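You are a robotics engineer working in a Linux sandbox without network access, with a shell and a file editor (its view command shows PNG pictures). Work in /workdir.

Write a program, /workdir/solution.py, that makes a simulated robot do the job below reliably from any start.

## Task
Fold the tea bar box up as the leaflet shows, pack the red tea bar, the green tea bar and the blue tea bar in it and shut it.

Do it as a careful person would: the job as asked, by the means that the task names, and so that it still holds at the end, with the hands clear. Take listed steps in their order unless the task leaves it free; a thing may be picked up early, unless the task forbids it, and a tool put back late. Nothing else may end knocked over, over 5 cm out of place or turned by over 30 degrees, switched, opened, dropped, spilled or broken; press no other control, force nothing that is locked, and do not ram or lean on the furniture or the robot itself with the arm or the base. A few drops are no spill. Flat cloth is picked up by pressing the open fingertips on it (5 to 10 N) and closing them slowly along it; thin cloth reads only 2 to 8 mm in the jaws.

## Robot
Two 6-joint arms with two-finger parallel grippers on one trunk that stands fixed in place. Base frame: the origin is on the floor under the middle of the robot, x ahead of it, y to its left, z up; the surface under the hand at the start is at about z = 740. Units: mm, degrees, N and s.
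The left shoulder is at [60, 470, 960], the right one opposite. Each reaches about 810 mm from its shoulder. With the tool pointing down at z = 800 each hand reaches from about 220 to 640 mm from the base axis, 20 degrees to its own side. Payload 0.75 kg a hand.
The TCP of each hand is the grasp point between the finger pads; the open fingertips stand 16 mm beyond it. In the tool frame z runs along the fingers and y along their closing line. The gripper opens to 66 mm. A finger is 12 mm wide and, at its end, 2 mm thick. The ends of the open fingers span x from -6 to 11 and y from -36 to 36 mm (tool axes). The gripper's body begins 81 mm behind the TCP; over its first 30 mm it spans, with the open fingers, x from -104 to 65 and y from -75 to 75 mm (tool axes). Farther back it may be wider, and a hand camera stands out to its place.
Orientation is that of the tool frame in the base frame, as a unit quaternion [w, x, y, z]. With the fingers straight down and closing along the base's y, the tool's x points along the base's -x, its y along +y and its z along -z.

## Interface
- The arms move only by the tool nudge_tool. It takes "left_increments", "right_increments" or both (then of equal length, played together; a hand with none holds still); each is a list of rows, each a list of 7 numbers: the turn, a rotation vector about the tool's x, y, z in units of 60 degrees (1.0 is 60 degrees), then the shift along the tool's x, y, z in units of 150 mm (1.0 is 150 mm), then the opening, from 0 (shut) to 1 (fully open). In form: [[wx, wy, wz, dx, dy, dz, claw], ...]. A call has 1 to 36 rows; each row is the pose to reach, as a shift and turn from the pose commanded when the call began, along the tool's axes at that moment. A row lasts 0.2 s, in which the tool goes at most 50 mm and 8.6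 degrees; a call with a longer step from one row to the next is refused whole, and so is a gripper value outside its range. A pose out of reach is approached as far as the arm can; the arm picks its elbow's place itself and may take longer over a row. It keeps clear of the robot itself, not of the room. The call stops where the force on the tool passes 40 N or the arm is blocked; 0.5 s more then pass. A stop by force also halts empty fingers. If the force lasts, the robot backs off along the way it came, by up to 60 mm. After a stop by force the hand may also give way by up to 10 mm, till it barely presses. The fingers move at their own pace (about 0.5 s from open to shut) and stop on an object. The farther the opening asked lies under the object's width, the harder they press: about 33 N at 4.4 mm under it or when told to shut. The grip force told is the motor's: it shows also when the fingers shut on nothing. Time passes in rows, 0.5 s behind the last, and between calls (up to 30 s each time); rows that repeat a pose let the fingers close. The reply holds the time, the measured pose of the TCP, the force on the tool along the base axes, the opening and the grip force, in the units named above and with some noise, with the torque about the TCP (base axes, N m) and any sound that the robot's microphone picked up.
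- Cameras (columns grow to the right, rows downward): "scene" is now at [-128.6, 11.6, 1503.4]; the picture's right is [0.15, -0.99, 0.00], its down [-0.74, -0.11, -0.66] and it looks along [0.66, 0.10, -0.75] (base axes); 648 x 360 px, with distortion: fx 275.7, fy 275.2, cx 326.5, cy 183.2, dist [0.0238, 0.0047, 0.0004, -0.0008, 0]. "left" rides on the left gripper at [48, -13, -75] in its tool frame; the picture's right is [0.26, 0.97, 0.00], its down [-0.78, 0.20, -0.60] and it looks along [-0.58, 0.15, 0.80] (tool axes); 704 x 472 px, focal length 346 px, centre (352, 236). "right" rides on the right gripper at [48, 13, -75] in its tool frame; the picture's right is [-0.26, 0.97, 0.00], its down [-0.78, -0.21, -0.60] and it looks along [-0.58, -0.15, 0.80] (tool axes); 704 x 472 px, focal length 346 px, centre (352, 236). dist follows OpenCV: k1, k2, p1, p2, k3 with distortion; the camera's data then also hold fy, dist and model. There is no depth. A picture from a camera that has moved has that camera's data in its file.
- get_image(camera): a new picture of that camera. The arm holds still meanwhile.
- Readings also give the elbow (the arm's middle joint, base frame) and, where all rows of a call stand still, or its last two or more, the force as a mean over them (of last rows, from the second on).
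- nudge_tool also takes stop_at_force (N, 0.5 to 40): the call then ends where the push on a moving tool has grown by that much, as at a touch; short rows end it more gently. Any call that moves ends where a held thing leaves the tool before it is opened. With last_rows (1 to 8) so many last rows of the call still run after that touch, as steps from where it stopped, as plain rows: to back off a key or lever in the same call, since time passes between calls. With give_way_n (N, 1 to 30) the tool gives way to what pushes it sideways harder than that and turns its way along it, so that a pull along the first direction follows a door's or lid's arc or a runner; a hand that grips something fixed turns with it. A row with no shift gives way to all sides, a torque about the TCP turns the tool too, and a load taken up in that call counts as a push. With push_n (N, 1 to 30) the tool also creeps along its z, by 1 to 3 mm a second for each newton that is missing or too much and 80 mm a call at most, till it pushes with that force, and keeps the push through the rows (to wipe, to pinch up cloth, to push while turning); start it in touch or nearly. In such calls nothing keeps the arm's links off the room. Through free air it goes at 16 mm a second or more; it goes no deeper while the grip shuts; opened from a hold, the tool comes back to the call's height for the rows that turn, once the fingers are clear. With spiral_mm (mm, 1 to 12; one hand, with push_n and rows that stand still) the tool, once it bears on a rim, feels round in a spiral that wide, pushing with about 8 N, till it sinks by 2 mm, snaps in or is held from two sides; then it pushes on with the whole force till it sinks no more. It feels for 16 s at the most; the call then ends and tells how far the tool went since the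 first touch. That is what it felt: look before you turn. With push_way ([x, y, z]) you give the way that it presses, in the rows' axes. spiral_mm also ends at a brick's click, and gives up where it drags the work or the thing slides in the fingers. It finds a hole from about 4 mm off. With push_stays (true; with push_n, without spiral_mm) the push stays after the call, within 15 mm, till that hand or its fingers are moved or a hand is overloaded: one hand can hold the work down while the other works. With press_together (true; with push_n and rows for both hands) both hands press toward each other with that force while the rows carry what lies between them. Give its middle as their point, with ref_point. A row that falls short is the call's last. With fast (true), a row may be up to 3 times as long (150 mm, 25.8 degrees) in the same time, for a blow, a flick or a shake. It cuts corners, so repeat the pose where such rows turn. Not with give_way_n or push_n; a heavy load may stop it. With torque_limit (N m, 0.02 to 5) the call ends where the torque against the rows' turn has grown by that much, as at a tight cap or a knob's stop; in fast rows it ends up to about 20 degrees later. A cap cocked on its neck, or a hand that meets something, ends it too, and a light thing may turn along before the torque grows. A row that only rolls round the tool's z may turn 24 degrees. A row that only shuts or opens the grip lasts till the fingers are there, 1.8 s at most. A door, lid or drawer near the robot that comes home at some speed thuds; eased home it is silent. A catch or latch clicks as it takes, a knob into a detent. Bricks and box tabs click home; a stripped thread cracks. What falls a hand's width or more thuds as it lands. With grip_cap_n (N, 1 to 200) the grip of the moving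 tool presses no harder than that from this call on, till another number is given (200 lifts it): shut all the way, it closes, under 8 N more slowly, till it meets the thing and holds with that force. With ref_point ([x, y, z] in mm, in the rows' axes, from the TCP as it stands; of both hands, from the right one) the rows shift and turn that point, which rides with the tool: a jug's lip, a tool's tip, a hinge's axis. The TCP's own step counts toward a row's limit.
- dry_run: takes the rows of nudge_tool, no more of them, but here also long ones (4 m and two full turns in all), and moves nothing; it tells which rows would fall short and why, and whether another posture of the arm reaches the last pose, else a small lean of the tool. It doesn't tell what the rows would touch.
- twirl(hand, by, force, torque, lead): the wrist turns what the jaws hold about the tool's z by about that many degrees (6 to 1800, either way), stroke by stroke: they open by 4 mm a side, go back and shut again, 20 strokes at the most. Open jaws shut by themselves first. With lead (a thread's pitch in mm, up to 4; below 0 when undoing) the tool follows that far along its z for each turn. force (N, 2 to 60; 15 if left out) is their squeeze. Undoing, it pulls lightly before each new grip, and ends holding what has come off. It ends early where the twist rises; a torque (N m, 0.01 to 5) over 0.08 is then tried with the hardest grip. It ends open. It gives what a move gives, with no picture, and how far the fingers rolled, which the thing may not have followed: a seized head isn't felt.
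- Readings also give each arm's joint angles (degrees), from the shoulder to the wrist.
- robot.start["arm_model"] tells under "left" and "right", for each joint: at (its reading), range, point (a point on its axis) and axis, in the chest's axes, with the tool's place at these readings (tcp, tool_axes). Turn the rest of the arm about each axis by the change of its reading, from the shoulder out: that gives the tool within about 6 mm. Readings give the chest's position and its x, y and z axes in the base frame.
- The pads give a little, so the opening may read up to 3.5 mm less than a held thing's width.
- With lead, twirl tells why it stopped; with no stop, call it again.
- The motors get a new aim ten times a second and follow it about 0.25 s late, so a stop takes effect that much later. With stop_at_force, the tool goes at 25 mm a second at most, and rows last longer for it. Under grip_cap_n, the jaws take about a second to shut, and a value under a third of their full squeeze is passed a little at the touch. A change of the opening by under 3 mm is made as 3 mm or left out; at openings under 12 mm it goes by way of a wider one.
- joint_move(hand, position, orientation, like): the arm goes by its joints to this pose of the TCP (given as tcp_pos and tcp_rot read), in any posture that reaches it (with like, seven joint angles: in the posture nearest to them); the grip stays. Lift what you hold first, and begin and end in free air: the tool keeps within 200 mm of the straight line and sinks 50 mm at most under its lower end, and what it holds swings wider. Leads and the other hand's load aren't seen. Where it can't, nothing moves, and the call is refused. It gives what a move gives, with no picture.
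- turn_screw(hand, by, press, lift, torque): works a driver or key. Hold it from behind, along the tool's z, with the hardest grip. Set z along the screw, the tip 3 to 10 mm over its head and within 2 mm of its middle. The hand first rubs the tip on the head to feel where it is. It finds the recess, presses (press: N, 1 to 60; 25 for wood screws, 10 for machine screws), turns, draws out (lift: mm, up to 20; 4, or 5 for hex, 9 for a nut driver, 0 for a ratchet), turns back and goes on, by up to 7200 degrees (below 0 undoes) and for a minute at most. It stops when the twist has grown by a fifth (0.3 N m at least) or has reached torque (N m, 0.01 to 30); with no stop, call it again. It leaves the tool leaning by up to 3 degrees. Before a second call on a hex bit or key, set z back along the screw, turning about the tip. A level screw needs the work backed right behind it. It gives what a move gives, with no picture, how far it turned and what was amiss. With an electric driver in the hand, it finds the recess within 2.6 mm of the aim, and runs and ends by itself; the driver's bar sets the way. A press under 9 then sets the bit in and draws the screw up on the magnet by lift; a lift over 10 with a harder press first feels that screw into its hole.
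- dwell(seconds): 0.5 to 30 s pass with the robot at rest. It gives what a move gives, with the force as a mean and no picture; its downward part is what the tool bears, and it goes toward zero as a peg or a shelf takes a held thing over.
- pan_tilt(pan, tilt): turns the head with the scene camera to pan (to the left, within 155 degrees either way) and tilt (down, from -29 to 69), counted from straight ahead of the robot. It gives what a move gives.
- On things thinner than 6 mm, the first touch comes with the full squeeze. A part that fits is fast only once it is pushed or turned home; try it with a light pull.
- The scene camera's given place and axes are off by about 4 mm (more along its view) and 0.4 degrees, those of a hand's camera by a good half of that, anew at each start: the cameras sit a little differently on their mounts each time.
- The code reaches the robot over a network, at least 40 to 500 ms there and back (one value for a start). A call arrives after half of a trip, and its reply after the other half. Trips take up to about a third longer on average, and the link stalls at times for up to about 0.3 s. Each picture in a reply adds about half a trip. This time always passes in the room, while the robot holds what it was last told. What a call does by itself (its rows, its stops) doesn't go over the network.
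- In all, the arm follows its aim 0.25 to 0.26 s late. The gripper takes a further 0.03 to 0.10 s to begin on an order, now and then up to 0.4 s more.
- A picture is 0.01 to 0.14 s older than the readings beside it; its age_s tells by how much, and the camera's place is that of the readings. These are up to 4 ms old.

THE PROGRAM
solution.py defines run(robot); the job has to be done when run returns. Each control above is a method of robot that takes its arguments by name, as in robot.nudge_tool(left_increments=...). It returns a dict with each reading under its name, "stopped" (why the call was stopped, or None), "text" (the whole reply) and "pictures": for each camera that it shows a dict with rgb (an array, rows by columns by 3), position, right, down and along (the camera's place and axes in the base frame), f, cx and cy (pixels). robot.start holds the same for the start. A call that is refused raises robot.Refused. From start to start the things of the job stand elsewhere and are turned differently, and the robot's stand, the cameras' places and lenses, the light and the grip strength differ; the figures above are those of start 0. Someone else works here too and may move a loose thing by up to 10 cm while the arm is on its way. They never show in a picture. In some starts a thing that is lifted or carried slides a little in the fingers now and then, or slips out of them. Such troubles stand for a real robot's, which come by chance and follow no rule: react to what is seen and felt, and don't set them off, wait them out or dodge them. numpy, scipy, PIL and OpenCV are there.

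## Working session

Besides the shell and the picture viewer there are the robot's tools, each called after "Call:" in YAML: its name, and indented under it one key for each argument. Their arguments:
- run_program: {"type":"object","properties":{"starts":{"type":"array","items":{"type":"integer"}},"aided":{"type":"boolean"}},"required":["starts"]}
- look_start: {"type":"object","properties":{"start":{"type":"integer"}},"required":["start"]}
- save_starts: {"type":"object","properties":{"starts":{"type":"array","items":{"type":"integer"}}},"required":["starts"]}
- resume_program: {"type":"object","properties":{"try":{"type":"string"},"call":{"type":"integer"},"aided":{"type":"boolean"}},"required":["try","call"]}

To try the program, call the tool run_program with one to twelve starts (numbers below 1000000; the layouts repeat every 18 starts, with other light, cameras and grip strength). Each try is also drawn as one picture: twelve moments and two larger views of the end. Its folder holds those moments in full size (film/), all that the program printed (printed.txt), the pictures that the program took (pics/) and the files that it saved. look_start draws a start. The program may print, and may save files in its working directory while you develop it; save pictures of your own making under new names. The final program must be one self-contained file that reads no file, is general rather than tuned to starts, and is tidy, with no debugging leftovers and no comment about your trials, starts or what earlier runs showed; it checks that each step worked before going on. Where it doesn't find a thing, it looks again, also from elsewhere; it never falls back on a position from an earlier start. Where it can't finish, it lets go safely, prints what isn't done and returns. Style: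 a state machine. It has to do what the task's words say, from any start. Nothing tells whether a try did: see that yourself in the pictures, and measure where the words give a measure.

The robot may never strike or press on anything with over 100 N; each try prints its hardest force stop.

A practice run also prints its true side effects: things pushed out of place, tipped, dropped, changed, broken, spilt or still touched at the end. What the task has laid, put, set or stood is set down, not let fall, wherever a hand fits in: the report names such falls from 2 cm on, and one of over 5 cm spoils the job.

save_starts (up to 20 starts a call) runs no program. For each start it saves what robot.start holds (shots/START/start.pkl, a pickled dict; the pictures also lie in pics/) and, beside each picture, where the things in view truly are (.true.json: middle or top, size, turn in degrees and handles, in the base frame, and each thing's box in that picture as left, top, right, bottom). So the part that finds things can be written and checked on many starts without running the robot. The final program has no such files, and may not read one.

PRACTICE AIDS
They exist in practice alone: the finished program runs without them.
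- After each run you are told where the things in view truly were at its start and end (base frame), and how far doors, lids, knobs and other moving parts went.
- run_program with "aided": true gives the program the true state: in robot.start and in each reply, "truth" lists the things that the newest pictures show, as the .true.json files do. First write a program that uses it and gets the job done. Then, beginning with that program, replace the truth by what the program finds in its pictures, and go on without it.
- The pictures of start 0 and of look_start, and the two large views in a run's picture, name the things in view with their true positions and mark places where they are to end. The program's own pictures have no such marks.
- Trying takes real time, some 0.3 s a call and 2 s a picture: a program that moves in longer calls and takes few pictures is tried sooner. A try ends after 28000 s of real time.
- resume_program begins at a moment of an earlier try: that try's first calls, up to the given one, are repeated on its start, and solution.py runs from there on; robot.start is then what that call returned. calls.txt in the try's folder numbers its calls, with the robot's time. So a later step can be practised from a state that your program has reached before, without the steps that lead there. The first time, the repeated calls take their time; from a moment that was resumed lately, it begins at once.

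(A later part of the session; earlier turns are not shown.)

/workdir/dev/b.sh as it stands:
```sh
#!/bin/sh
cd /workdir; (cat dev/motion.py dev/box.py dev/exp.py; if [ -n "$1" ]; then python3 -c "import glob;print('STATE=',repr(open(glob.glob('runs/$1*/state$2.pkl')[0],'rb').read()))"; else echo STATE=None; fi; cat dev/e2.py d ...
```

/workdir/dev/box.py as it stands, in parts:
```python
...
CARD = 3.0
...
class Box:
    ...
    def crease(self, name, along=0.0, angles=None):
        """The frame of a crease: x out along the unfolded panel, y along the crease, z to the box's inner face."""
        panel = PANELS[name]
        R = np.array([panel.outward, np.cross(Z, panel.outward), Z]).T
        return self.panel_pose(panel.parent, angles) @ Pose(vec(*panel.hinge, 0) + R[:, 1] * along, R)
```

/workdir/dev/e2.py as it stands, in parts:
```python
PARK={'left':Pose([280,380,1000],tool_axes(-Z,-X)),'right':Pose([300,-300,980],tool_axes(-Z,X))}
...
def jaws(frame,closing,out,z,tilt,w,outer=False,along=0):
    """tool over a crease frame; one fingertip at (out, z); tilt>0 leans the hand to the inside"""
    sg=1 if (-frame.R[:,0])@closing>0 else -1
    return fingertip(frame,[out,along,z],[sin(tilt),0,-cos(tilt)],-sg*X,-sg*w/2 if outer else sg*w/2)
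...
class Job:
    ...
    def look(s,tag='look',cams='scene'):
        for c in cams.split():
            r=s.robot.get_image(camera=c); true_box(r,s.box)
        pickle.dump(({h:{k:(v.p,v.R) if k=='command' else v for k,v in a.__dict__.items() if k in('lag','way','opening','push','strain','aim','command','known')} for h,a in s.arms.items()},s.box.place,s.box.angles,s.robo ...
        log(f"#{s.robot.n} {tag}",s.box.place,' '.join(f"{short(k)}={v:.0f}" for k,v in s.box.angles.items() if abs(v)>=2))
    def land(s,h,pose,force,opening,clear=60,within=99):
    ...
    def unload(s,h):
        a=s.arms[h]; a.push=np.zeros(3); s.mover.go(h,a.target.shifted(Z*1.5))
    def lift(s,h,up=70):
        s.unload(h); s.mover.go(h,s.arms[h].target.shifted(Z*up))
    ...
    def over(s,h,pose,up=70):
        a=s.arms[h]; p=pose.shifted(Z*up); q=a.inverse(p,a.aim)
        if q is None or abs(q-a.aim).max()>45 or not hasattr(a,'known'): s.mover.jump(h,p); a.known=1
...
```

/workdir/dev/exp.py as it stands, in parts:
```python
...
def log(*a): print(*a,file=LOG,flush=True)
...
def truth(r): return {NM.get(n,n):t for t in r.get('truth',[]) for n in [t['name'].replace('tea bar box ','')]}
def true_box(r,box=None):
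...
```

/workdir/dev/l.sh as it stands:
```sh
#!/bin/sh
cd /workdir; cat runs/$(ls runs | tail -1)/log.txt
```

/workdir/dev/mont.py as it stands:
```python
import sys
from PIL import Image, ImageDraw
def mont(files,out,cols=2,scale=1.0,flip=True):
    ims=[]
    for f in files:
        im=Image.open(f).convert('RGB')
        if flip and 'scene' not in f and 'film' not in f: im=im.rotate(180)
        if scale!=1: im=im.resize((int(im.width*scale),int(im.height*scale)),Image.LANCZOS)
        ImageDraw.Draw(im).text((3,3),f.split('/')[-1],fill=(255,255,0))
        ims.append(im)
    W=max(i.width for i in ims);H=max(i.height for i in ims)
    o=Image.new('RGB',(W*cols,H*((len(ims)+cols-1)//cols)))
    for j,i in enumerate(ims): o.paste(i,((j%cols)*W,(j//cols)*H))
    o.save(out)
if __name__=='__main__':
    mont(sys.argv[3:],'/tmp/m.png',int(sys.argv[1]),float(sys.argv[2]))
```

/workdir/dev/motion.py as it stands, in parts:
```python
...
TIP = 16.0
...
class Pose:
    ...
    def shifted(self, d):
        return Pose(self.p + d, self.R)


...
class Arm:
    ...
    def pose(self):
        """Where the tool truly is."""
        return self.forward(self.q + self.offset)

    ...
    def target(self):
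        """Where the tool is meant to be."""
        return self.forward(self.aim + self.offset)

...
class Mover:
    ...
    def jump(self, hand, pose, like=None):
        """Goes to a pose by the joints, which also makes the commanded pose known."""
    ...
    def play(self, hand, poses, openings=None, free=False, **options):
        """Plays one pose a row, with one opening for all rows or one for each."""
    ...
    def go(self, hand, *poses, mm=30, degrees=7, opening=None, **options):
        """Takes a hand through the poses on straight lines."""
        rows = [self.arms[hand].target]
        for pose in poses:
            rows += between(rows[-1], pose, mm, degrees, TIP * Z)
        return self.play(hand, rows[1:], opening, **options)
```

```bash
cd /workdir && dev/l.sh | cut -c1-220
```

```text
#1 look [400.2  58.   -8.7] 
29 #21 dragged:  | box [-35.9 121.    2. ] yaw 6 | l tip [-40.5 318.7   2.6] e [ 4.5 -5.9 -0.4] F [ 2.2 -2.8  8.8] w 0.0 | r tip [-33.7  39.1   3.4] e [ 8.4 -7.3 -1.5] F [-1.6 -6.7  8.7] w 0.0 
#26 look [381.1 185.3  -3.2] 
49 #36 pressed:  | box [ 0.9 -0.2  1. ] yaw 0 | l tip [105.9  -3.4   2. ] e [ 2.4 -0.9  0.4] F [ 4.5 -2.4 22.1] w 65.7 
59 #45 pressed:  | box [ 0.9 -0.2  1. ] yaw 0 | l tip [101.6  -2.8   1.7] e [ 0.5 -1.2  0.1] F [ 3.2 -2.4 24.2] w 65.7 
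68 #53 pressed:  | box [-0.1  0.7  1. ] yaw 0 | l tip [103.   -2.5   1.9] e [ 0.1 -1.2  0.3] F [ 2.4  0.6 23.7] w 66.1 
69 #54 squeezed:  | box [-0.1  0.7  1. ] yaw 0 | l tip [100.6  -2.4   2. ] e [-0.3  0.1  0.3] F [-0.3  0.2 21.3] w 61.2 
72 #55 rolled:  | box [ 0.9 -0.2  1. ] yaw 0 | l tip [90.8 -2.9 16.1] e [-7.1 -0.4 -2.7] F [-8.8  3.1 28.2] w 45.6 
#59 look [382.6 183.6  -3.6] 
87 #67 pressed:  | box [0.4 0.4 1. ] yaw -0 | l tip [101.8  -0.8   1.7] e [-1.7  1.7  0.1] F [-4.6  2.5 22.3] w 65.4 
96 #75 pressed:  | box [0.4 0.4 1. ] yaw 1 | l tip [106.6  -5.2   1.9] e [ 1.4 -1.   0.3] F [ 1.6 -1.4 24.5] w 65.7 
106 #84 pressed:  | box [-0.6  0.4  1. ] yaw 1 | l tip [103.7  -2.3   1.8] e [ 1.7 -0.8  0.2] F [ 4.  -2.2 24. ] w 65.7 
107 #85 squeezed:  | box [-0.6  0.4  1. ] yaw 1 | l tip [101.2  -2.2   1.7] e [0.3 0.3 0. ] F [-1.1  0.9 25.5] w 60.4 
109 #86 rolled:  | box [ 0.4 -0.6  1. ] yaw 1 | l tip [91.3 -2.5 15.8] e [-6.6  0.  -3. ] F [-7.   2.9 30.8] w 45.6 
#90 look [382.6 183.4  -3.5] 
125 #99 pressed:  | box [ 0.4 -0.4  1. ] yaw 1 | l tip [105.   -2.7   1.7] e [ 1.5 -0.2  0.1] F [ 1.7 -0.8 22.5] w 65.7 
126 #100 squeezed:  | box [ 0.4 -0.4  1. ] yaw 1 | l tip [101.8  -2.7   1.7] e [ 0.9 -0.2 -0. ] F [ 2.9 -3.5 23.1] w 59.7 
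129 #101 rolled: FS=3 | box [ 0.4 -0.4  1. ] yaw 1 | l tip [91.3 -2.8 15.4] e [-6.5 -0.3 -3.4] F [-4.5  0.2 26.6] w 43.3 
#105 look [383.4 183.2  -3.4] FS=3
144 #113 pressed: FS=3 | box [-0.4 -0.2  1. ] yaw 0 | l tip [101.1  -0.8   1.7] e [-2.4  1.7  0.1] F [-0.8  1.8 23.9] w 66.1 
154 #122 pressed: FS=3 | box [-0.4 -0.2  1. ] yaw 0 | l tip [107.2  -5.    2. ] e [ 1.4 -0.9  0.4] F [ 3.8 -2.6 22.5] w 65.0 
162 #129 pressed: FS=3 | box [-0.4 -0.2  1. ] yaw 0 | l tip [102.8  -1.9   2. ] e [ 0.7 -0.2  0.4] F [ 3.8 -1.  23.5] w 65.7 
163 #130 squeezed: FS=3 | box [-0.4 -0.2  1. ] yaw 0 | l tip [100.1  -1.7   1.8] e [-0.9  0.8  0.1] F [ 0.6 -0.4 22.4] w 61.2 
166 #131 rolled: FS=51 | box [-0.4 -0.2  1. ] yaw 0 | l tip [93.3 -1.7 18.7] e [-4.5  0.8 -0.1] F [-5.4  2.1 29.6] w 55.9 
#135 look [377.2 183.8  -4. ] FS=22
183 #144 pressed: FS=22 | box [ 0.9 -0.7  1. ] yaw -0 | l tip [-102.     1.3    1.5] e [ 1.4 -1.2 -0.1] F [-2.8  2.9 27.6] w 65.4 
184 #145 squeezed: FS=22 | box [ 0.9 -0.7  1. ] yaw -0 | l tip [-99.8   1.2   1.8] e [ 1.1 -1.3  0.1] F [ 0.7 -0.3 19.6] w 60.8 
187 #146 rolled: FS=22 | box [-2.3  1.   1. ] yaw -0 | l tip [-91.1   2.7  15.3] e [ 6.7  0.2 -3.5] F [ 4.1 -3.3 14.5] w 43.3 
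#150 look [376.6 184.   -4.1] FS=22
200 #156 pressed: FS=22 | box [0.4 0.  1. ] yaw 0 | l tip [-101.7    1.     1.4] e [ 1.7 -1.5 -0.2] F [ 0.2  0.6 25.2] w 65.7 
205 #160 pressed: FS=22 | box [ 0.5 -1.   1. ] yaw 0 | l tip [-105.7    4.9    1.6] e [-0.5  0.9  0. ] F [-4.1  2.9 24.1] w 65.4 
214 #168 pressed: FS=22 | box [ 0.5 -1.   1. ] yaw 0 | l tip [-102.4    2.     1.6] e [ 0.5  0.5 -0. ] F [-2.   1.4 22.8] w 65.7 
215 #169 squeezed: FS=22 | box [ 0.5 -1.   1. ] yaw 0 | l tip [-100.1    2.2    1.7] e [ 0.9 -0.3  0. ] F [ 1.4  0.5 18.7] w 60.4 
218 #170 rolled: FS=22 | box [-1.6 -0.1  1. ] yaw 0 | l tip [-90.9   3.4  15.4] e [ 7.   0.9 -3.4] F [ 3.  -2.4 13.4] w 43.3 
#174 look [378.  182.2  -4. ] FS=22
232 #182 pressed: FS=22 | box [ 0.  -0.2  1. ] yaw -0 | l tip [-102.7    3.2    1.8] e [0.8 0.7 0.2] F [-1.2  1.3 22.8] w 65.4 
234 #183 squeezed: FS=22 | box [ 0.  -0.2  1. ] yaw -0 | l tip [-100.7    3.1    1.9] e [0.3 0.6 0.2] F [-0.4  1.2 18.4] w 60.8 
236 #184 rolled: NS=48 FS=22 | box [ 0.  -0.2  1. ] yaw -0 | l tip [-94.1   3.6  18.8] e [3.7 1.1 0. ] F [-1.   0.8 22.6] w 54.7 
#188 look [382.6 181.   -3.7] NS=20 FS=22
253 #196 hold: NS=20 FS=22 | box [-0.6 -0.   1. ] yaw -0 | r tip [  0.5 -51.6   3.1] e [ 0.5  0.5 -2. ] F [-0.1  5.6 23.4] w 0.0 
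268 #206 arc 120: NS=114 FS=22 | box [-0.5 -1.   1. ] yaw -0 | l tip [-41.1  41.   37.7] e [-5.7 -1.5  0.7] F [-3.6  2.2  3.1] w 66.1 
272 #210 arc 0 i2: NS=131 FS=22 | box [-0.5 -1.   1. ] yaw -0 | l tip [-32.5  42.1  33.5] e [-0.6 -0.4 -1.1] F [-5.   0.6  1.4] w 66.1 
276 #213 arc 2 i2: NS=139 NFE=-10 NBE=-10 FS=22 | box [ 0.5 -1.   1. ] yaw -0 | l tip [-27.7  42.3  29.8] e [-0.5 -0.2 -0.6] F [-8.9  2.2  4.7] w 66.1 
278 #215 arc 4 i1: NS=148 NFE=-31 NBE=-31 FS=22 | box [ 0.5 -1.   1. ] yaw -0 | l tip [-23.6  41.9  26.2] e [-0.2 -0.6  0.8] F [-11.2   2.3  10.9] w 66.1 
281 #217 arc 6 i1: NS=160 NFE=-76 NBE=-76 FS=22 | box [ 0.5 -1.   1. ] yaw -0 | l tip [-19.9  41.8  19.3] e [ 0.6 -0.7 -0.5] F [-12.4   1.7  14.3] w 66.1 
#221 look [383.  179.8  -4. ] NS=91 NFE=-37 NBE=-37 FS=22
300 #231 arc 120: NS=91 NFE=-37 NBE=-37 FS=114 | box [-0.   0.2  1. ] yaw -0 | l tip [39.8 44.1 38.7] e [4.5 1.6 1.7] F [ 5.5 -0.7 -1.3] w 66.1 
305 #235 arc 0 i2: NS=91 NFE=-37 NBE=-37 FS=128 | box [-0.   0.2  1. ] yaw -0 | l tip [31.5 43.6 36.9] e [-0.3  1.1  2.3] F [1.6 2.3 0.9] w 66.1 
310 #239 arc 2 i2: NS=91 NFE=-37 NBE=-37 FS=136 FFE=-4 FBE=-4 | box [-0.   0.2  1. ] yaw -0 | l tip [28.1 41.4 32. ] e [ 0.9 -1.1  1.6] F [2.1 0.1 7.2] w 66.1 
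315 #243 arc 4 i2: NS=91 NFE=-37 NBE=-37 FS=148 FFE=-33 FBE=-33 | box [-1.   0.1  1. ] yaw -0 | l tip [24.7 41.3 24.5] e [ 1.3 -1.2 -0.9] F [10.6 -2.2  7.6] w 66.1 
319 #247 arc 6 i2: NS=91 NFE=-37 NBE=-37 FS=160 FFE=-76 FBE=-75 | box [-1.   0.1  1. ] yaw -0 | l tip [21.1 41.3 18.7] e [ 0.6 -1.2 -1.1] F [12.8 -4.7 10.8] w 66.1 
#251 look [381.6 179.8  -3.5] NS=91 NFE=-37 NBE=-37 FS=93 FFE=-39 FBE=-39
340 #263 hold: NS=91 NFE=-37 NBE=-37 FS=93 FFE=-39 FBE=-39 | box [-1.5 -1.9  2. ] yaw -1 | r tip [  55.6 -147.     2.7] e [ 0.6  0.2 -2.4] F [ 0.7  1.7 20.1] w 0.0 
359 #275 ear squeezed: NS=102 NFE=7 NBE=-37 FS=93 FFE=-39 FBE=-39 | box [25.2  4.7  2. ] yaw -9 | l tip [-82.5 -53.9  18.6] e [-0.2  1.1 -1.4] F [ 0.2 -1.9 -0.9] w 11.4 
#278 look [406.8 181.8 -12.2] NS=92 NFE=4 NBE=-37 FS=93 FFE=-39 FBE=-39
381 #291 hold: NS=91 NFE=4 NBE=-37 FS=93 FFE=-39 FBE=-39 | box [-0.4 -1.9  2. ] yaw -1 | r tip [ -54.7 -147.3    3.3] e [ 0.3 -0.1 -1.8] F [-0.3  5.1 17.7] w 0.0 
398 #302 ear squeezed: NS=91 NFE=4 NBE=-37 FS=100 FFE=2 FBE=-39 | box [-24.4   5.2   2. ] yaw 7 | l tip [ 83.4 -55.5  21.9] e [ 1.1 -0.5  1.9] F [ 2.6 -2.  -1.5] w 11.8 
#305 look [382.6 192.4  -4.4] NS=91 NFE=4 NBE=-37 FS=94 FBE=-39
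420 #317 hold: NS=91 NFE=4 NBE=-37 FS=93 FBE=-39 | box [-0.5 -1.4  1. ] yaw 0 | r tip [ -0.3 -48.7   3.5] e [-0.3  0.6 -1.7] F [-0.4  1.1 18. ] w 0.0 
439 #329 ear squeezed: NS=91 NFE=4 FS=112 FFE=-5 FBE=-7 | box [-1.5 -1.5  1. ] yaw 1 | l tip [85.6 57.2 20. ] e [ 3.4  2.2 -0. ] F [-1.2  1.9  1.3] w 11.8 
#332 look [378.6 191.8  -2.1] NS=91 NFE=4 NBE=-37 FS=94 FFE=-9 FBE=-7
461 #343 ear squeezed: NS=105 NFE=-3 NBE=-3 FS=93 FFE=-9 | box [10.5 -3.4  1. ] yaw -4 | l tip [-81.8  55.8  20.5] e [0.5 0.8 0.5] F [-1.6  1.6  0.5] w 11.8 
#346 look [390.  188.   -6.4] NS=92 NFE=-4 NBE=-3 FS=93 FFE=-9 FBE=-7
#349 free [389.  187.   -6.7] NS=92 NFE=-4 NBE=-3 FS=93 FFE=-9 FBE=-7
482 #359 pressed: NS=92 NFE=-4 NBE=-3 FS=93 FFE=-9 FBE=-7 | box [0. 0. 2.] yaw -0 | l tip [   1.8 -136.9    2.2] e [-0.7  0.4 -0.4] F [-1.2 -1.  23.5] w 66.1 
484 #360 squeezed: NS=92 NFE=-4 NBE=-3 FS=93 FFE=-9 FBE=-7 | box [0. 0. 2.] yaw -0 | l tip [   1.6 -133.     2.2] e [-0.9  1.9 -0.5] F [ 1.  -0.9 23.4] w 58.1 
487 #361 rolled: WT=4 NS=92 NFE=-4 NBE=-3 FS=93 FFE=-9 FBE=-7 | box [ 0.1 -1.   2. ] yaw -0 | l tip [   2.4 -123.4   17.7] e [-0.1  7.2 -3.3] F [-2.2  4.9 22.8] w 45.2 
#365 look [390.  185.   -6.5] WT=4 NS=92 NFE=-4 NBE=-3 FS=93 FFE=-9 FBE=-7
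501 #372 pressed: WT=4 NS=92 NFE=-4 NBE=-3 FS=93 FFE=-9 FBE=-7 | box [-0.  0.  2.] yaw -0 | l tip [   1.4 -135.5    4.1] e [-1.1  1.8  1.1] F [-1.  -1.  25.2] w 65.7 
512 #382 pressed: WT=4 NS=92 NFE=-4 NBE=-3 FS=93 FFE=-9 FBE=-7 | box [-0.1  1.   1. ] yaw -0 | l tip [   6.  -141.6    4.8] e [ 2.4 -2.4  1.8] F [ 6.8 -8.2 25.4] w 65.0 
520 #388 pressed: WT=4 NS=92 NFE=-4 NBE=-3 FS=93 FFE=-9 FBE=-7 | box [-1.3  2.9  2. ] yaw -0 | l tip [   2.3 -136.3    4.7] e [ 2.2 -1.4  1.7] F [ 3.2 -2.9 23.6] w 65.7 
521 #389 squeezed: WT=4 NS=92 NFE=-4 NBE=-3 FS=93 FFE=-9 FBE=-7 | box [-1.3  2.9  2. ] yaw -0 | l tip [   2.7 -131.5    3.9] e [0.2 3.3 0.9] F [-0.2  2.2 26.5] w 55.5 
523 #390 rolled: WT=5 NS=92 NFE=-4 NBE=-3 FS=93 FFE=-9 FBE=-7 | box [-1.2  1.9  2. ] yaw -0 | l tip [   2.9 -121.5   18.3] e [ 0.4  8.1 -2.7] F [-0.6  3.7 21.8] w 44.1 
#394 look [389.8 188.4  -6.9] WT=5 NS=92 NFE=-4 NBE=-3 FS=93 FFE=-9 FBE=-7
539 #403 pressed: WT=5 NS=92 NFE=-4 NBE=-3 FS=93 FFE=-9 FBE=-7 | box [ 0.2 -0.4  2. ] yaw -0 | l tip [   3.1 -137.8    4.9] e [ 0.6 -0.5  1.5] F [-1.  -0.9 23.6] w 65.4 
540 #404 squeezed: WT=5 NS=92 NFE=-4 NBE=-3 FS=93 FFE=-9 FBE=-7 | box [ 0.2 -0.4  2. ] yaw -0 | l tip [   2.8 -133.8    4.7] e [0.3 1.  1.4] F [-0.9 -0.1 24. ] w 57.4 
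543 #405 rolled: WT=4 NS=92 NFE=-4 NBE=-3 FS=93 FFE=-9 FBE=-7 | box [ 0.4 -1.4  2. ] yaw -0 | l tip [   3.5 -122.3   18.1] e [ 1.   6.8 -3. ] F [-2.9  5.5 23.3] w 42.6 
#409 look [391.  183.8  -6.3] WT=4 NS=92 NFE=-4 NBE=-3 FS=93 FFE=-9 FBE=-7
558 #417 pressed: WT=4 NS=92 NFE=-4 NBE=-3 FS=93 FFE=-9 FBE=-7 | box [ 0.1 -0.8  2. ] yaw 0 | l tip [   2.4 -136.7    4.5] e [-0.1  0.6  1.4] F [ 0.3 -4.  23. ] w 65.7 
559 #418 squeezed: WT=4 NS=92 NFE=-4 NBE=-3 FS=93 FFE=-9 FBE=-7 | box [ 0.1 -0.8  2. ] yaw 0 | l tip [   2.3 -133.     3.9] e [-0.2  1.8  0.9] F [-0.4  0.8 26.1] w 58.1 
562 #419 rolled: WT=6 NS=92 NFE=-4 NBE=-3 FS=93 FFE=-9 FBE=-7 | box [ 1.2 -1.7  2. ] yaw 0 | l tip [   2.9 -121.6   17.6] e [ 0.4  7.9 -3.4] F [-3.6  6.  23.1] w 41.4 
#423 look [392.6 180.6  -6.2] WT=6 NS=92 NFE=-4 NBE=-3 FS=93 FFE=-9 FBE=-7
579 #433 hold: WT=6 NS=92 NFE=-4 NBE=-3 FS=93 FFE=-9 FBE=-7 | box [ 1.6 -1.4  1. ] yaw 0 | l tip [35.8  6.5  3.9] e [ 1.9  1.3 -0.8] F [ 2.7 -1.9 25.5] w 0.0 
589 #440 hem touch: WT=5 NS=92 NFE=-4 NBE=-3 FS=93 FFE=-9 FBE=-7 | box [ 1.6 -1.4  1. ] yaw 0 | r tip [ -44.2 -170.3   -0.3] e [ 0.3 -6.  -2.3] F [-1.6 -6.3  2.2] w 0.0 
591 #441 hem up: WT=7 NS=92 NFE=-4 NBE=-3 FS=93 FFE=-9 FBE=-7 | box [ 1.6 -1.4  1. ] yaw 0 | r tip [ -45.7 -141.8   58. ] e [-1.2 -1.6 -0.4] F [-2.3 -3.3 -0.2] w 0.0 
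593 #442 hem 0 i0: WT=7 NS=92 NFE=-4 NBE=-3 FS=93 FFE=-9 FBE=-7 | box [ 1.6 -1.4  1. ] yaw 0 | r tip [ -44.5 -136.1   56.4] e [ 0.  -2.2 -1.2] F [-2.3 -3.2  0.2] w 0.0 
594 #443 hem 3 i0: WT=7 NS=92 NFE=-4 NBE=-3 FS=93 FFE=-9 FBE=-7 | box [ 1.6 -1.4  1. ] yaw 0 | r tip [ -45.2 -119.    54. ] e [-0.7 -0.2 -1. ] F [-1.6 -4.3  0.5] w 0.0 
596 #444 hem 6 i0: WT=7 NS=92 NFE=-4 NBE=-3 FS=93 FFE=-9 FBE=-7 | box [ 0.6 -1.5  1. ] yaw 0 | r tip [ -44.3 -104.8   46. ] e [ 0.2 -0.9 -1.7] F [-2.1 -4.8  1.1] w 0.0 
597 #445 hem 9 i0: WT=7 NS=92 NFE=-4 NBE=-3 FS=93 FFE=-9 FBE=-7 | box [ 0.6 -1.5  1. ] yaw 0 | r tip [-45.3 -91.8  37.3] e [-0.8 -0.5  0. ] F [-1.4 -3.6  0.7] w 0.0 
599 #446 hem 12 i0: WT=7 NS=92 NFE=-4 NBE=-3 FS=93 FFE=-9 FBE=-7 | box [ 0.6 -1.5  1. ] yaw 0 | r tip [-44.4 -83.2  23.1] e [ 0.1 -0.9 -1.1] F [ 0.2 -1.9  0.3] w 0.0 
600 #447 hem 15 i0: WT=7 NS=92 NFE=-4 NBE=-3 FS=93 FFE=-9 FBE=-7 | box [ 0.6 -1.5  1. ] yaw 0 | r tip [-45.4 -77.8   8.1] e [-0.9  0.2 -2.1] F [-1.5 -3.6  0.5] w 0.0 
#451 look [393.2 179.4  -6.2] WT=7 NS=92 NFE=-4 NBE=-3 FS=93 FFE=-9 FBE=-7
616 #459 front touch: WT=3 NS=92 NFE=-4 NBE=-3 FS=93 FFE=-9 FBE=-7 | box [-0.3  0.6  1. ] yaw 0 | r tip [ -24.9 -121.6    2.2] e [ 2.6 -2.   0.2] F [ -1.8 -10.8   7.9] w 0.0 
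618 #460 front 50: WT=6 NS=92 NFE=-4 NBE=-3 FS=93 FFE=-9 FBE=-7 | box [-0.3  0.6  1. ] yaw 0 | r tip [ -30.6 -104.4   40.7] e [-3.1 -2.8 -3.9] F [-1.6 -3.4  1.5] w 0.0 
620 #461 front 85: WT=6 NS=92 NFE=-4 NBE=-3 FS=93 FFE=-9 FBE=-7 | box [-0.3  0.6  1. ] yaw 0 | r tip [-31.  -80.2  49.4] e [-3.5 -2.8 -4.2] F [-1.4 -3.3  0.8] w 0.0 
#464 look [393.  179.6  -6.3] WT=6 NS=92 NFE=-4 NBE=-3 FS=93 FFE=-9 FBE=-7
625 #465 eased: WT=6 NS=92 NFE=-4 NBE=-3 FS=93 FFE=-9 FBE=-7 | box [-0.   0.4  1. ] yaw 0 | l tip [34.7  7.7  4.4] e [ 1.2  1.5 -0.4] F [-1.8  2.2  9.7] w 0.0 
628 #466 slid: WT=6 NS=91 NFE=-4 NBE=-4 FS=93 FFE=-9 FBE=-7 | box [ 7.5 13.9  1. ] yaw -2 | l tip [43.2 15.9  5. ] e [9.8 9.7 0.2] F [-1.6  5.  11.5] w 0.0 
630 #468 pressed: WT=6 NS=91 NFE=-4 NBE=-4 FS=93 FFE=-9 FBE=-7 | box [ 7.5 13.9  1. ] yaw -2 | l tip [43.5 15.7  4.3] e [ 0.2 -0.2 -0.7] F [ 0.2 -0.5 29.3] w 0.0 
#469 look [387.  73.  -8.] WT=6 NS=91 NFE=-4 NBE=-4 FS=93 FFE=-9 FBE=-7
638 #475 roll start: WT=6 NS=91 NFE=-4 NBE=-4 FS=93 FFE=-9 FBE=-7 | box [0.9 1.1 1. ] yaw -0 | r tip [-37.7 -66.6  24.9] e [ 6.8  5.5 10.9] F [ 7.4  2.5 20.5] w 63.5 
643 #479 wall 0 i2: WT=6 NS=91 NFE=-4 NBE=-4 FS=93 FFE=-9 FBE=-7 | box [0.9 1.1 1. ] yaw -0 | r tip [-44.1 -66.6  39.9] e [0.4 1.2 2.2] F [ 0.3 -0.4 -1.5] w 66.1 
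   !! clearance hands 59 table -8 platform 89
646 #480 wall 4 i0: WT=6 NS=91 NFE=-4 NBE=-4 FS=93 FFE=-9 FBE=-7 | box [0.9 1.1 1. ] yaw -0 | r tip [-35.5 -82.5  53.3] e [0. 0. 0.] F [ 0.8 -0.3  0.6] w 60.8 stopped in row 9 (right hand): the force on the tool passed i
   !! clearance hands 999 table 0 platform 90
   !! clearance hands 999 table 5 platform 90
   !! clearance hands 999 table 5 platform 90
   !! clearance hands 999 table 5 platform 90
650 #484 roll 0 i2: WT=6 NS=91 NFE=-3 NBE=-4 FS=93 FFE=-9 FBE=-7 | box [0.9 1.1 1. ] yaw -0 | r tip [-43.9 -65.6  58.2] e [0.6 1.1 2.6] F [-0.3 -0.8  1.4] w 60.8 
   !! clearance hands 999 table 5 platform 90
   !! clearance hands 999 table 19 platform 91
   !! clearance hands 999 table 19 platform 91
   !! clearance hands 999 table 19 platform 91
655 #488 roll 3 i2: WT=6 NS=91 NFE=-3 NBE=-4 FS=93 FFE=-9 FBE=-7 | box [0.9 1.1 1. ] yaw -0 | r tip [-43.8 -60.7  56. ] e [0.7 2.1 2.2] F [ 1.2  1.  -1.8] w 60.8 
   !! clearance hands 999 table 19 platform 91
658 #490 roll 6 i1: WT=6 NS=91 NFE=-3 NBE=-4 FS=93 FFE=-9 FBE=-7 | box [0.9 1.1 1. ] yaw -0 | r tip [-45.4 -59.7  51. ] e [-0.9 -0.3 -0.3] F [ 0.1 -0.2 -1.7] w 57.8 
659 #491 roll 9 i0: WT=6 NS=91 NFE=-3 NBE=-4 FS=93 FFE=-9 FBE=-7 | box [0.9 1.1 1. ] yaw -0 | r tip [-44.2 -57.7  47.4] e [ 0.3 -1.1 -0.5] F [ 0.8  0.2 -1.4] w 54.7 
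664 #495 roll 12 i2: WT=6 NS=91 NFE=-3 NBE=-4 FS=93 FFE=-9 FBE=-7 | box [0.9 1.1 1. ] yaw -0 | r tip [-45.6 -55.1  37.3] e [-1.1 -0.4 -6.6] F [ 1.7  3.5 -1.6] w 51.7 
667 #497 roll 15 i1: WT=6 NS=91 NFE=-3 NBE=-4 FS=93 FFE=-9 FBE=-7 | box [0.9 1.1 1. ] yaw -0 | r tip [-44.5 -53.9  40.4] e [ 0.  -0.2  0.9] F [-0.8 -2.7  0.5] w 48.6 
670 #499 roll 18 i1: WT=6 NS=91 NFE=-3 NBE=-4 FS=93 FFE=-9 FBE=-7 | box [0.9 1.1 1. ] yaw -0 | r tip [-45.3 -53.8  35.2] e [-0.8  0.   0.7] F [-0.6 -3.5  0.9] w 42.6 
672 #501 roll 21 i1: WT=6 NS=91 NFE=-3 NBE=-4 FS=93 FFE=-9 FBE=-7 | box [0.9 1.1 1. ] yaw -0 | r tip [-42.9 -55.3  28.8] e [ 1.6 -0.3 -0.3] F [-1.3 -3.2  1.5] w 39.5 
674 #502 roll 24 i0: WT=6 NS=91 NFE=-3 NBE=-4 FS=93 FFE=-9 FBE=-7 | box [0.9 1.1 1. ] yaw -0 | r tip [-44.  -57.3  24.1] e [ 0.5  0.  -0.1] F [-0.5 -4.   0.9] w 31.5 
676 #503 roll 27 i0: WT=6 NS=91 NFE=-3 NBE=-4 FS=93 FFE=-9 FBE=-7 | box [0.9 1.1 1. ] yaw -0 | r tip [-43.6 -61.   20.1] e [ 0.9 -0.6  0.1] F [-0.7 -3.9  1.2] w 24.7 
678 #504 roll 30 i0: WT=6 NS=91 NFE=-3 NBE=-4 FS=93 FFE=-9 FBE=-7 | box [0.9 1.1 1. ] yaw -0 | r tip [-44.4 -64.1  15.9] e [ 0.1  0.  -0.8] F [-2.5 -4.7 -0.1] w 17.9 
   !! clearance hands 11 table 91 platform 105
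679 #505 roll 33 i0: WT=6 NS=91 NFE=-3 NBE=-4 FS=93 FFE=-9 FBE=-7 | box [0.9 1.1 1. ] yaw -0 | r tip [-43.6 -68.6  15.3] e [ 0.9 -0.4  1.1] F [-1.7 -6.   0.5] w 9.5 
   !! clearance hands 11 table 91 platform 106
681 #506 squeezed: WT=6 NS=91 NFE=-3 NBE=-4 FS=93 FFE=-9 FBE=-7 | box [0.9 1.1 1. ] yaw -0 | l tip [36.7  3.5  5.2] e [1.1 0.5 0.3] F [0.1 0.4 0. ] w 0.0 | r tip [-43.6 -68.2  14.8] e [0.9 0.  0.6] F [-0.6 -1.3  0.7] w 0
#507 look [387.8  73.8  -8.1] WT=6 NS=91 NFE=-3 NBE=-4 FS=93 FFE=-9 FBE=-7
```

```bash
cd /workdir && python3 - <<'E'
import json,glob,numpy as np
for s in range(18):
    T={}
    for f in glob.glob(f'shots/{s}/pics/*.true.json'):
        d=json.load(open(f)); d=d if isinstance(d,list) else d.get('things',d)
        for t in d:
            T[(t['name'],tuple(t.get('centre',t.get('top',[0]))))]=t
    b=[t for k,t in T.items() if k[0]=='tea bar box'][0]
    print(s,b['centre'][:2],b['yaw'],[(t['centre'][0],t['centre'][1],t['yaw']) for k,t in T.items() if 'box' not in k[0] and 'bar' in k[0]], {k[0] for k in T if 'bar' not in k[0]})
E
python3 dev/mont.py 6 0.5 $(for i in $(seq 0 17); do ls shots/$i/pics/*scene.png; done)
```

```text
0 [400.0, 58.0] -9.0 [(568.0, -317.0, 29.0), (413.0, -242.0, 169.0), (632.0, -202.0, -165.0)] set()
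1 [388.0, 113.0] 14.0 [(267.0, -215.0, -123.0), (510.0, -282.0, 6.0), (485.0, -170.0, 144.0)] set()
2 [389.0, 95.0] -15.0 [(337.0, -179.0, 78.0), (648.0, -231.0, -93.0), (455.0, -183.0, 139.0)] set()
3 [415.0, 97.0] -14.0 [(296.0, -107.0, -26.0), (571.0, -37.0, -122.0), (445.0, -132.0, 116.0)] set()
4 [404.0, 11.0] -6.0 [(405.0, -271.0, 91.0), (597.0, -99.0, -78.0), (518.0, -218.0, -51.0)] set()
5 [411.0, 59.0] 30.0 [(351.0, -287.0, 29.0), (475.0, -225.0, -150.0), (623.0, -276.0, -62.0)] set()
6 [389.0, 88.0] 19.0 [(287.0, -192.0, -103.0), (284.0, -327.0, -90.0), (442.0, -125.0, 21.0)] set()
7 [277.0, 56.0] 9.0 [(394.0, -139.0, -6.0), (454.0, -264.0, -126.0), (543.0, -140.0, -44.0)] set()
8 [472.0, 231.0] 12.0 [(298.0, -79.0, 153.0), (396.0, -75.0, 69.0), (509.0, -235.0, -148.0)] set()
9 [405.0, 156.0] -2.0 [(278.0, -90.0, 161.0), (435.0, -117.0, -131.0), (584.0, -169.0, 65.0)] set()
10 [414.0, 146.0] -15.0 [(336.0, -201.0, 80.0), (610.0, -121.0, -41.0), (450.0, -177.0, -126.0)] set()
11 [436.0, 105.0] -10.0 [(316.0, -96.0, 118.0), (429.0, -189.0, 53.0), (632.0, -119.0, 150.0)] set()
12 [347.0, 116.0] -2.0 [(232.0, -123.0, 3.0), (384.0, -225.0, 9.0), (487.0, -205.0, -107.0)] {'seconds bin'}
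13 [267.0, 55.0] 34.0 [(339.0, -284.0, 172.0), (337.0, -198.0, -144.0), (488.0, -203.0, 143.0)] {'leaflet'}
14 [354.0, 104.0] 27.0 [(329.0, -138.0, 1.0), (535.0, -184.0, 46.0), (506.0, -79.0, 66.0)] set()
15 [292.0, 172.0] 2.0 [(337.0, -61.0, 142.0), (454.0, -193.0, 106.0), (504.0, -83.0, 124.0)] {'leaflet'}
16 [370.0, 164.0] 16.0 [(289.0, -91.0, -22.0), (456.0, -191.0, 135.0), (571.0, -163.0, -160.0)] set()
17 [327.0, 184.0] 22.0 [(378.0, -71.0, 102.0), (474.0, -131.0, 55.0), (587.0, -91.0, -147.0)] {'leaflet'}
```

View /tmp/m.png

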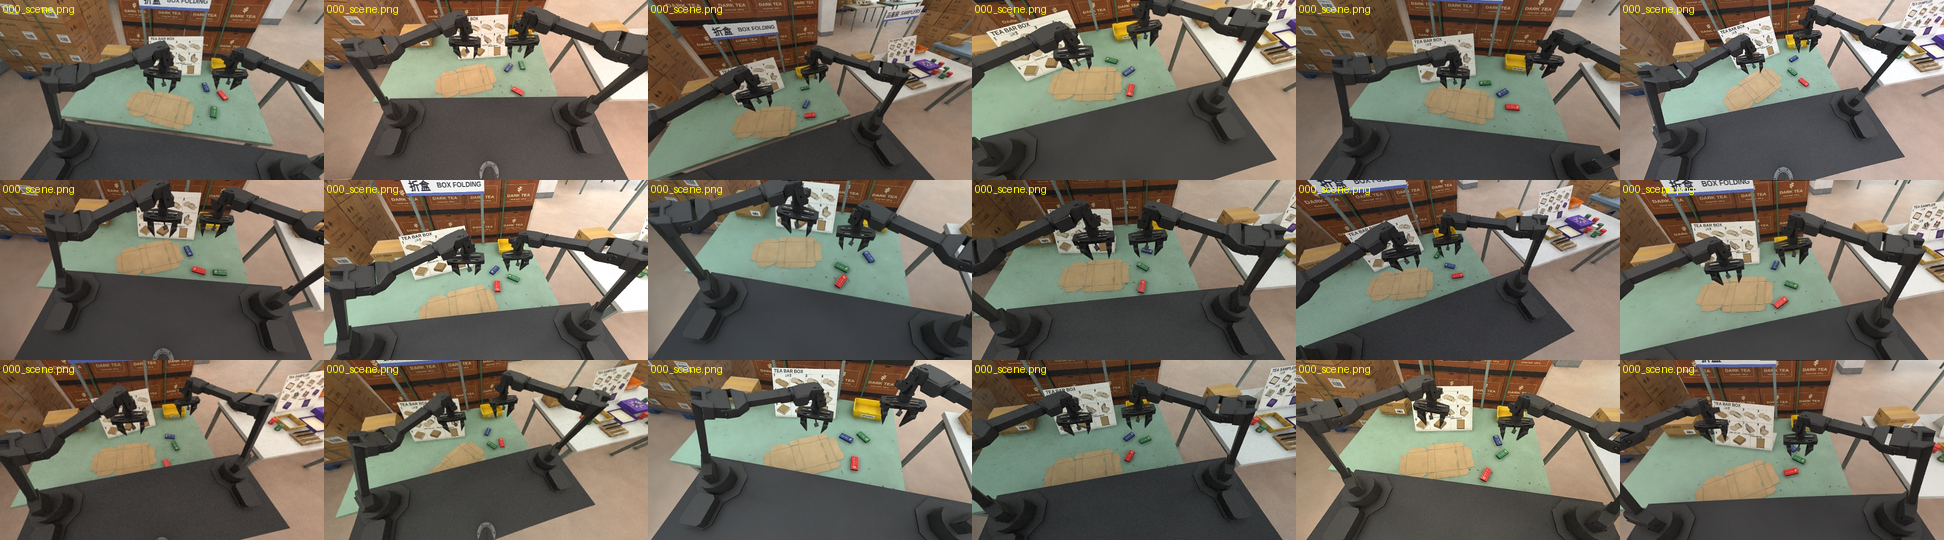

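```bash
cd /workdir && cat > dev/r.py <<'E'
def run(robot):
    s=Job(robot); m=s.mover; a=s.arms['left']
    s.look(); m.jump('right',PARK['right'])
    name,closing,edge='near side',-X,45
    def ang(): return truth(m.reply)[name]['now']
    def st(): return f"[{ang():.1f} w{a.width:.1f} g{m.reply['left_gripper_force']:.0f} z{(a.pose@(TIP*Z))[2]-740:.1f} M{(s.box.pose.R.T@m.reply['left_moment'])[1]:.2f}]"
    for cap,P,mode in [(14,25,'step'),(22,25,'step'),(200,25,'step'),(14,25,'go'),(22,25,'go'),(200,25,'go'),(14,14,'go'),(22,14,'go'),(200,32,'go'),(22,25,'step'),(22,25,'go'),(200,25,'go')]:
        frame=s.box.crease(name,30); w=66; d=w-edge-5; t0=-np.degrees(2.8/w)
        at=lambda d,t,w,z=CARD:jaws(frame,closing,-d,z,t,w+2*np.clip(t/3,0,2))
        s.over('left',at(d,t0,w)); s.land('left',at(d,t0,w),P,w,20); o=[st()]
        m.play('left',[at(d,t0,w-5)]*4,44,grip_cap_n=cap); o+=[st()]
        for ts in ([[t0+1.5],[t0+3],[t0+5],[t0+7.5]] if mode=='step' else [[t0+1.5,t0+4.5,t0+7.5]]):
            m.play('left',[at(d,t,w-6) for t in ts]); o+=[st()]
        s.unload('left'); m.play('left',[a.target]*2,66,grip_cap_n=200); o+=[st()]
        m.go('left',a.target.shifted(Z*15))
        if ang()>.5:
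            p=at(d+15,0,w); m.go('left',p.shifted(Z*15),p.shifted(-Z*3)); a.push=-Z*15; m.go('left',p); s.lift('left',15)
        log(cap,P,mode,*o,'->',ang()); true_box(s.robot.get_image(camera='scene'),s.box)
E
dev/b.sh
```

```text
(no output)
```

Call:
run_program:
  starts: [0]
  aided: true

```text
start 0: the program ran to its end; ended at 205 s after 169 calls; force stops 0; side effects: none; picture: runs/030_start0/film.png
truly, at the start (base frame, mm): tea bar box middle [400.0, 58.0, 741.0], turned -9.0 degrees; tea bar middle [568.0, -317.0, 749.0], turned 29.0 degrees; tea bar box inside top [400.0, 60.0, 743.0], turned -9.0 degrees; tea bar middle [413.0, -242.0, 749.0], turned 169.0 degrees; tea bar middle [632.0, -202.0, 749.0], turned -165.0 degrees; tea bar box inner wall middle [378.0, -86.0, 741.0], turned to 0.0 degrees (shut 90.0, open 0.0); tea bar box wall top middle [382.0, -61.0, 741.0], turned to -0.0 degrees (shut 90.0, open 0.0); tea bar box left side middle [292.0, 74.0, 741.0], turned to 0.0 degrees (shut 90.0, open 0.0); tea bar box front wall middle [386.0, -35.0, 741.0], turned to -0.0 degrees (shut 90.0, open 0.0); tea bar box right front ear middle [493.0, -54.0, 741.0], turned to -0.0 degrees (shut 90.0, open 0.0); tea bar box left back ear middle [306.0, 167.0, 741.0], turned to 0.0 degrees (shut 90.0, open 0.0); tea bar box left front ear middle [278.0, -21.0, 741.0], turned to -0.0 degrees (shut 90.0, open 0.0); tea bar box back wall middle [414.0, 151.0, 741.0], turned to -0.0 degrees (shut 90.0, open 0.0); tea bar box left lid wing middle [330.0, 257.0, 741.0], turned to 0.0 degrees (shut 90.0, open 0.0); tea bar box lid middle [428.0, 239.0, 741.0], turned to -0.0 degrees (shut 90.0, open 0.0); tea bar box right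 side middle [508.0, 42.0, 741.0], turned to 0.0 degrees (shut 90.0, open 0.0)
truly, at the end (base frame, mm): tea bar box middle [420.0, 52.0, 742.0], turned -7.0 degrees; tea bar middle [568.0, -317.0, 749.0], turned 29.0 degrees; tea bar box inside top [420.0, 53.0, 743.0], turned -7.0 degrees; tea bar middle [413.0, -242.0, 749.0], turned 169.0 degrees; tea bar middle [632.0, -202.0, 749.0], turned -165.0 degrees; tea bar box left side middle [312.0, 65.0, 742.0], turned to 0.0 degrees (shut 90.0, open 0.0); tea bar box left front ear middle [300.0, -31.0, 742.0], turned to 0.2 degrees (shut 90.0, open 0.0); tea bar box front wall middle [408.0, -42.0, 742.0], turned to 0.2 degrees (shut 90.0, open 0.0); tea bar box left back ear middle [323.0, 158.0, 742.0], turned to 0.3 degrees (shut 90.0, open 0.0); tea bar box wall top middle [405.0, -68.0, 742.0], turned to -0.0 degrees (shut 90.0, open 0.0); tea bar box inner wall middle [402.0, -93.0, 742.0], turned to -0.0 degrees (shut 90.0, open 0.0); tea bar box back wall middle [432.0, 145.0, 742.0], turned to 0.0 degrees (shut 90.0, open 0.0); tea bar box left lid wing middle [345.0, 249.0, 742.0], turned to 0.2 degrees (shut 90.0, open 0.0); tea bar box right side middle [528.0, 38.0, 742.0], turned to 0.1 degrees (shut 90.0, open 0.0); tea bar box right front ear middle [516.0, -58.0, 742.0], turned to 0.1 degrees (shut 90.0, open 0.0); tea bar box lid middle [443.0, 233.0, 742.0], turned to -0.0 degrees (shut 90.0, open 0.0)
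truly, parts that move: tea bar box inner wall turns from 90 (shut) to 0 (open) degrees: 0 at the start, 0 to 0 on the way, -0 at the end; tea bar box wall top turns from 90 (shut) to 0 (open) degrees: -0 at the start, -0 to -0 on the way, -0 at the end; tea bar box left side turns from 90 (shut) to 0 (open) degrees: 0 at the start, -0.2 to 10.4 on the way, 0 at the end; tea bar box front wall turns from 90 (shut) to 0 (open) degrees: -0 at the start, -0 to 0.4 on the way, 0.2 at the end; tea bar box right front ear turns from 90 (shut) to 0 (open) degrees: -0 at the start, -0 to 0.1 on the way, 0.1 at the end; tea bar box left back ear turns from 90 (shut) to 0 (open) degrees: 0 at the start, 0 to 0.4 on the way, 0.3 at the end; tea bar box left front ear turns from 90 (shut) to 0 (open) degrees: -0 at the start, -0 to 0.3 on the way, 0.2 at the end; tea bar box back wall turns from 90 (shut) to 0 (open) degrees: -0 at the start, -0 to -0 on the way, 0 at the end
```

```bash
cd /workdir; dev/l.sh | cut -c1-260
```

```text
#1 look [400.2  58.   -8.7] 
14 25 step [0.0 w65.7 g0 z2.3 M-0.37] [0.0 w59.3 g12 z2.6 M-0.59] [1.8 w59.3 g12 z3.0 M-0.76] [3.9 w59.3 g12 z4.0 M-0.81] [6.6 w59.3 g14 z5.2 M-0.72] [9.3 w58.9 g12 z6.1 M-0.78] [-0.0 w66.1 g0 z10.0 M0.00] -> -0.0
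22 25 step [-0.0 w65.4 g0 z2.5 M0.70] [-0.0 w59.3 g18 z2.5 M-0.50] [1.7 w58.9 g18 z3.1 M-0.73] [3.5 w58.9 g18 z3.7 M-0.75] [6.2 w58.9 g17 z4.7 M-0.70] [9.6 w58.5 g20 z6.1 M-0.64] [0.1 w66.1 g0 z8.0 M0.00] -> 0.1
200 25 step [0.1 w66.1 g0 z2.1 M-0.31] [0.6 w48.3 g13 z2.4 M-0.57] [2.1 w48.3 g13 z3.2 M-0.61] [3.7 w48.3 g13 z4.1 M-0.61] [5.8 w48.3 g12 z4.8 M-0.60] [8.5 w48.3 g12 z6.0 M-0.61] [-0.0 w66.1 g0 z8.8 M0.01] -> -0.0
14 25 go [0.0 w66.1 g0 z2.2 M-0.56] [0.0 w59.7 g13 z2.3 M-0.70] [10.4 w58.9 g12 z6.5 M-0.81] [-0.2 w66.1 g0 z10.9 M-0.05] -> -0.2
22 25 go [-0.0 w66.1 g0 z2.3 M-0.33] [0.1 w58.5 g19 z2.5 M-0.60] [9.5 w58.1 g18 z6.2 M-0.69] [0.1 w66.1 g0 z12.1 M-0.04] -> 0.1
200 25 go [0.1 w65.7 g0 z2.3 M-0.32] [0.3 w49.0 g16 z2.8 M-0.60] [8.3 w49.0 g15 z6.1 M-0.66] [0.3 w66.1 g0 z9.1 M-0.04] -> 0.3
14 14 go [0.3 w65.4 g0 z2.6 M-0.47] [0.5 w57.4 g12 z2.7 M-0.45] [0.3 w43.7 g0 z6.2 M-0.18] [0.3 w65.7 g0 z9.1 M0.01] -> 0.3
22 14 go [0.3 w65.4 g0 z2.5 M0.19] [0.1 w47.9 g11 z2.8 M-0.31] [7.6 w46.0 g8 z5.8 M-0.32] [0.2 w65.7 g0 z9.8 M-0.02] -> 0.2
200 32 go [0.2 w65.7 g0 z2.3 M0.38] [1.1 w50.2 g20 z2.7 M-0.75] [9.3 w49.8 g18 z5.8 M-0.71] [0.0 w66.1 g0 z9.9 M-0.02] -> 0.0
22 25 step [0.0 w65.7 g0 z2.4 M0.32] [0.2 w57.8 g19 z2.4 M-0.66] [1.9 w57.8 g19 z3.1 M-0.69] [3.9 w57.8 g19 z3.9 M-0.74] [6.2 w57.8 g18 z4.9 M-0.80] [9.5 w57.4 g18 z6.2 M-0.75] [0.4 w65.4 g0 z8.2 M-0.00] -> 0.4
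22 25 go [0.4 w65.4 g0 z2.3 M0.12] [0.3 w58.9 g20 z2.2 M-0.58] [9.8 w58.5 g19 z6.3 M-0.75] [0.2 w66.1 g0 z8.4 M-0.00] -> 0.2
200 25 go [0.2 w66.1 g0 z2.3 M-0.16] [1.2 w48.6 g16 z2.8 M-0.54] [9.3 w48.6 g15 z6.4 M-0.60] [0.0 w65.7 g0 z10.3 M0.01] -> 0.0
```

```bash
cd /workdir; for r in 026 027 028 029 030; do stat -c '%n %y' runs/${r}_start0/log.txt runs/${r}_start0/film.png | cut -c1-60; done; ls -la --time-style=full-iso runs/030_start0 runs/030_start0/pics | head -30; head -5 runs/030_start0/calls.txt; tail -2 runs/030_start0/calls.txt | cut -c1-200
```

```text
runs/026_start0/log.txt 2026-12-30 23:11:45.003129202 +0000
runs/026_start0/film.png 1970-01-01 00:00:00.000000000 +0000
runs/027_start0/log.txt 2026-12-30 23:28:11.852349851 +0000
runs/027_start0/film.png 1970-01-01 00:00:00.000000000 +0000
runs/028_start0/log.txt 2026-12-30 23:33:20.097046248 +0000
runs/028_start0/film.png 1970-01-01 00:00:00.000000000 +0000
runs/029_start0/log.txt 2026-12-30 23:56:14.184563336 +0000
runs/029_start0/film.png 1970-01-01 00:00:00.000000000 +0000
runs/030_start0/log.txt 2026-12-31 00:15:22.967244312 +0000
runs/030_start0/film.png 1970-01-01 00:00:00.000000000 +0000
runs/030_start0:
total 1364
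drwxr-xr-x  4 agent agent    4096 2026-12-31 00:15:34.911244749 +0000 .
drwxr-xr-x 32 agent agent    4096 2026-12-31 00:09:15.223230872 +0000 ..
-rw-r--r--  1 agent agent    3677 1970-01-01 00:00:00.000000000 +0000 calls.txt
drwxr-xr-x  2 agent agent    4096 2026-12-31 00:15:34.891244748 +0000 film
-rw-r--r--  1 agent agent 1330843 1970-01-01 00:00:00.000000000 +0000 film.png
-rw-r--r--  1 agent agent    1891 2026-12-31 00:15:22.967244312 +0000 log.txt
drwxr-xr-x  2 agent agent    4096 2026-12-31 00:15:23.817875373 +0000 pics
-rw-r--r--  1 agent agent       0 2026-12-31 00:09:15.489139017 +0000 printed.txt
-rw-r--r--  1 agent agent   35877 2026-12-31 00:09:15.227885993 +0000 solution.py
-rw-r--r--  1 agent agent    1744 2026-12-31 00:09:16.820824618 +0000 state1.pkl

runs/030_start0/pics:
total 6056
drwxr-xr-x 2 agent agent   4096 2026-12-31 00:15:23.817875373 +0000 .
drwxr-xr-x 4 agent agent   4096 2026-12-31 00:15:34.911244749 +0000 ..
-rw-r--r-- 1 agent agent    193 1970-01-01 00:00:00.000000000 +0000 000_left.json
-rw-r--r-- 1 agent agent 475934 1970-01-01 00:00:00.000000000 +0000 000_left.png
-rw-r--r-- 1 agent agent    197 1970-01-01 00:00:00.000000000 +0000 000_right.json
-rw-r--r-- 1 agent agent 390313 1970-01-01 00:00:00.000000000 +0000 000_right.png
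-rw-r--r-- 1 agent agent    271 1970-01-01 00:00:00.000000000 +0000 000_scene.json
-rw-r--r-- 1 agent agent 370443 1970-01-01 00:00:00.000000000 +0000 000_scene.png
-rw-r--r-- 1 agent agent    271 1970-01-01 00:00:00.000000000 +0000 001_scene.json
-rw-r--r-- 1 agent agent 370312 1970-01-01 00:00:00.000000000 +0000 001_scene.png
-rw-r--r-- 1 agent agent    271 1970-01-01 00:00:00.000000000 +0000 020_scene.json
-rw-r--r-- 1 agent agent 373232 1970-01-01 00:00:00.000000000 +0000 020_scene.png
-rw-r--r-- 1 agent agent    271 1970-01-01 00:00:00.000000000 +0000 041_scene.json
-rw-r--r-- 1 agent agent 372758 1970-01-01 00:00:00.000000000 +0000 041_scene.png
-rw-r--r-- 1 agent agent    270 1970-01-01 00:00:00.000000000 +0000 056_scene.json
1 0.1 s get_image
2 2.3 s joint_move
3 4.3 s joint_move
4 5.6 s nudge_tool
5 6.7 s nudge_tool
168 204.9 s nudge_tool
169 205.1 s get_image
```

```bash
cd /workdir && for r in 004_start0 004_start4; do stat -c '%n %y' runs/$r/solution.py runs/$r/log.pkl | cut -c1-60; tail -1 runs/$r/calls.txt; ls runs/$r/pics | wc -l; done; for r in 020 022 024 026 027 028; do stat -c '%y' runs/${r}_start0/solution.py runs/${r}_start0/log.txt | cut -c12-19 | xargs; head -1 runs/${r}_start0/calls.txt;  head -1 runs/${r}_start0/log.txt | cut -c1-30; tail -1 runs/${r}_start0/calls.txt; done; nproc; uptime
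```

```text
runs/004_start0/solution.py 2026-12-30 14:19:17.903879618 +0
runs/004_start0/log.pkl 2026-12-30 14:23:53.301947194 +0000
136 177.4 s get_image
94
runs/004_start4/solution.py 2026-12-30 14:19:20.426887467 +0
runs/004_start4/log.pkl 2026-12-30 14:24:00.089947442 +0000
136 180.7 s get_image
94
21:51:34 21:51:35
1 2.9 s joint_move
10 14.4 s get_image
22:09:45 22:12:52
1 0.1 s get_image
#1 look [400.2  58.   -8.7] 
65 86.9 s nudge_tool
22:40:40 22:47:20
1 0.1 s get_image
#1 look [400.2  58.   -8.7] 
147 207.0 s nudge_tool
22:58:24 23:11:45
1 0.1 s get_image
#1 look [400.2  58.   -8.7] 
271 392.2 s nudge_tool
23:14:51 23:28:11
1 0.1 s get_image
#238 look [369.4 195.4   0.5] 
281 408.9 s get_image
23:30:30 23:33:20
1 0.1 s get_image
398 #275 roll (78, 14, 20) w 4
297 428.2 s get_image
2
 00:15:56 up 13:40,  0 users,  load average: 0.01, 0.02, 0.00
```

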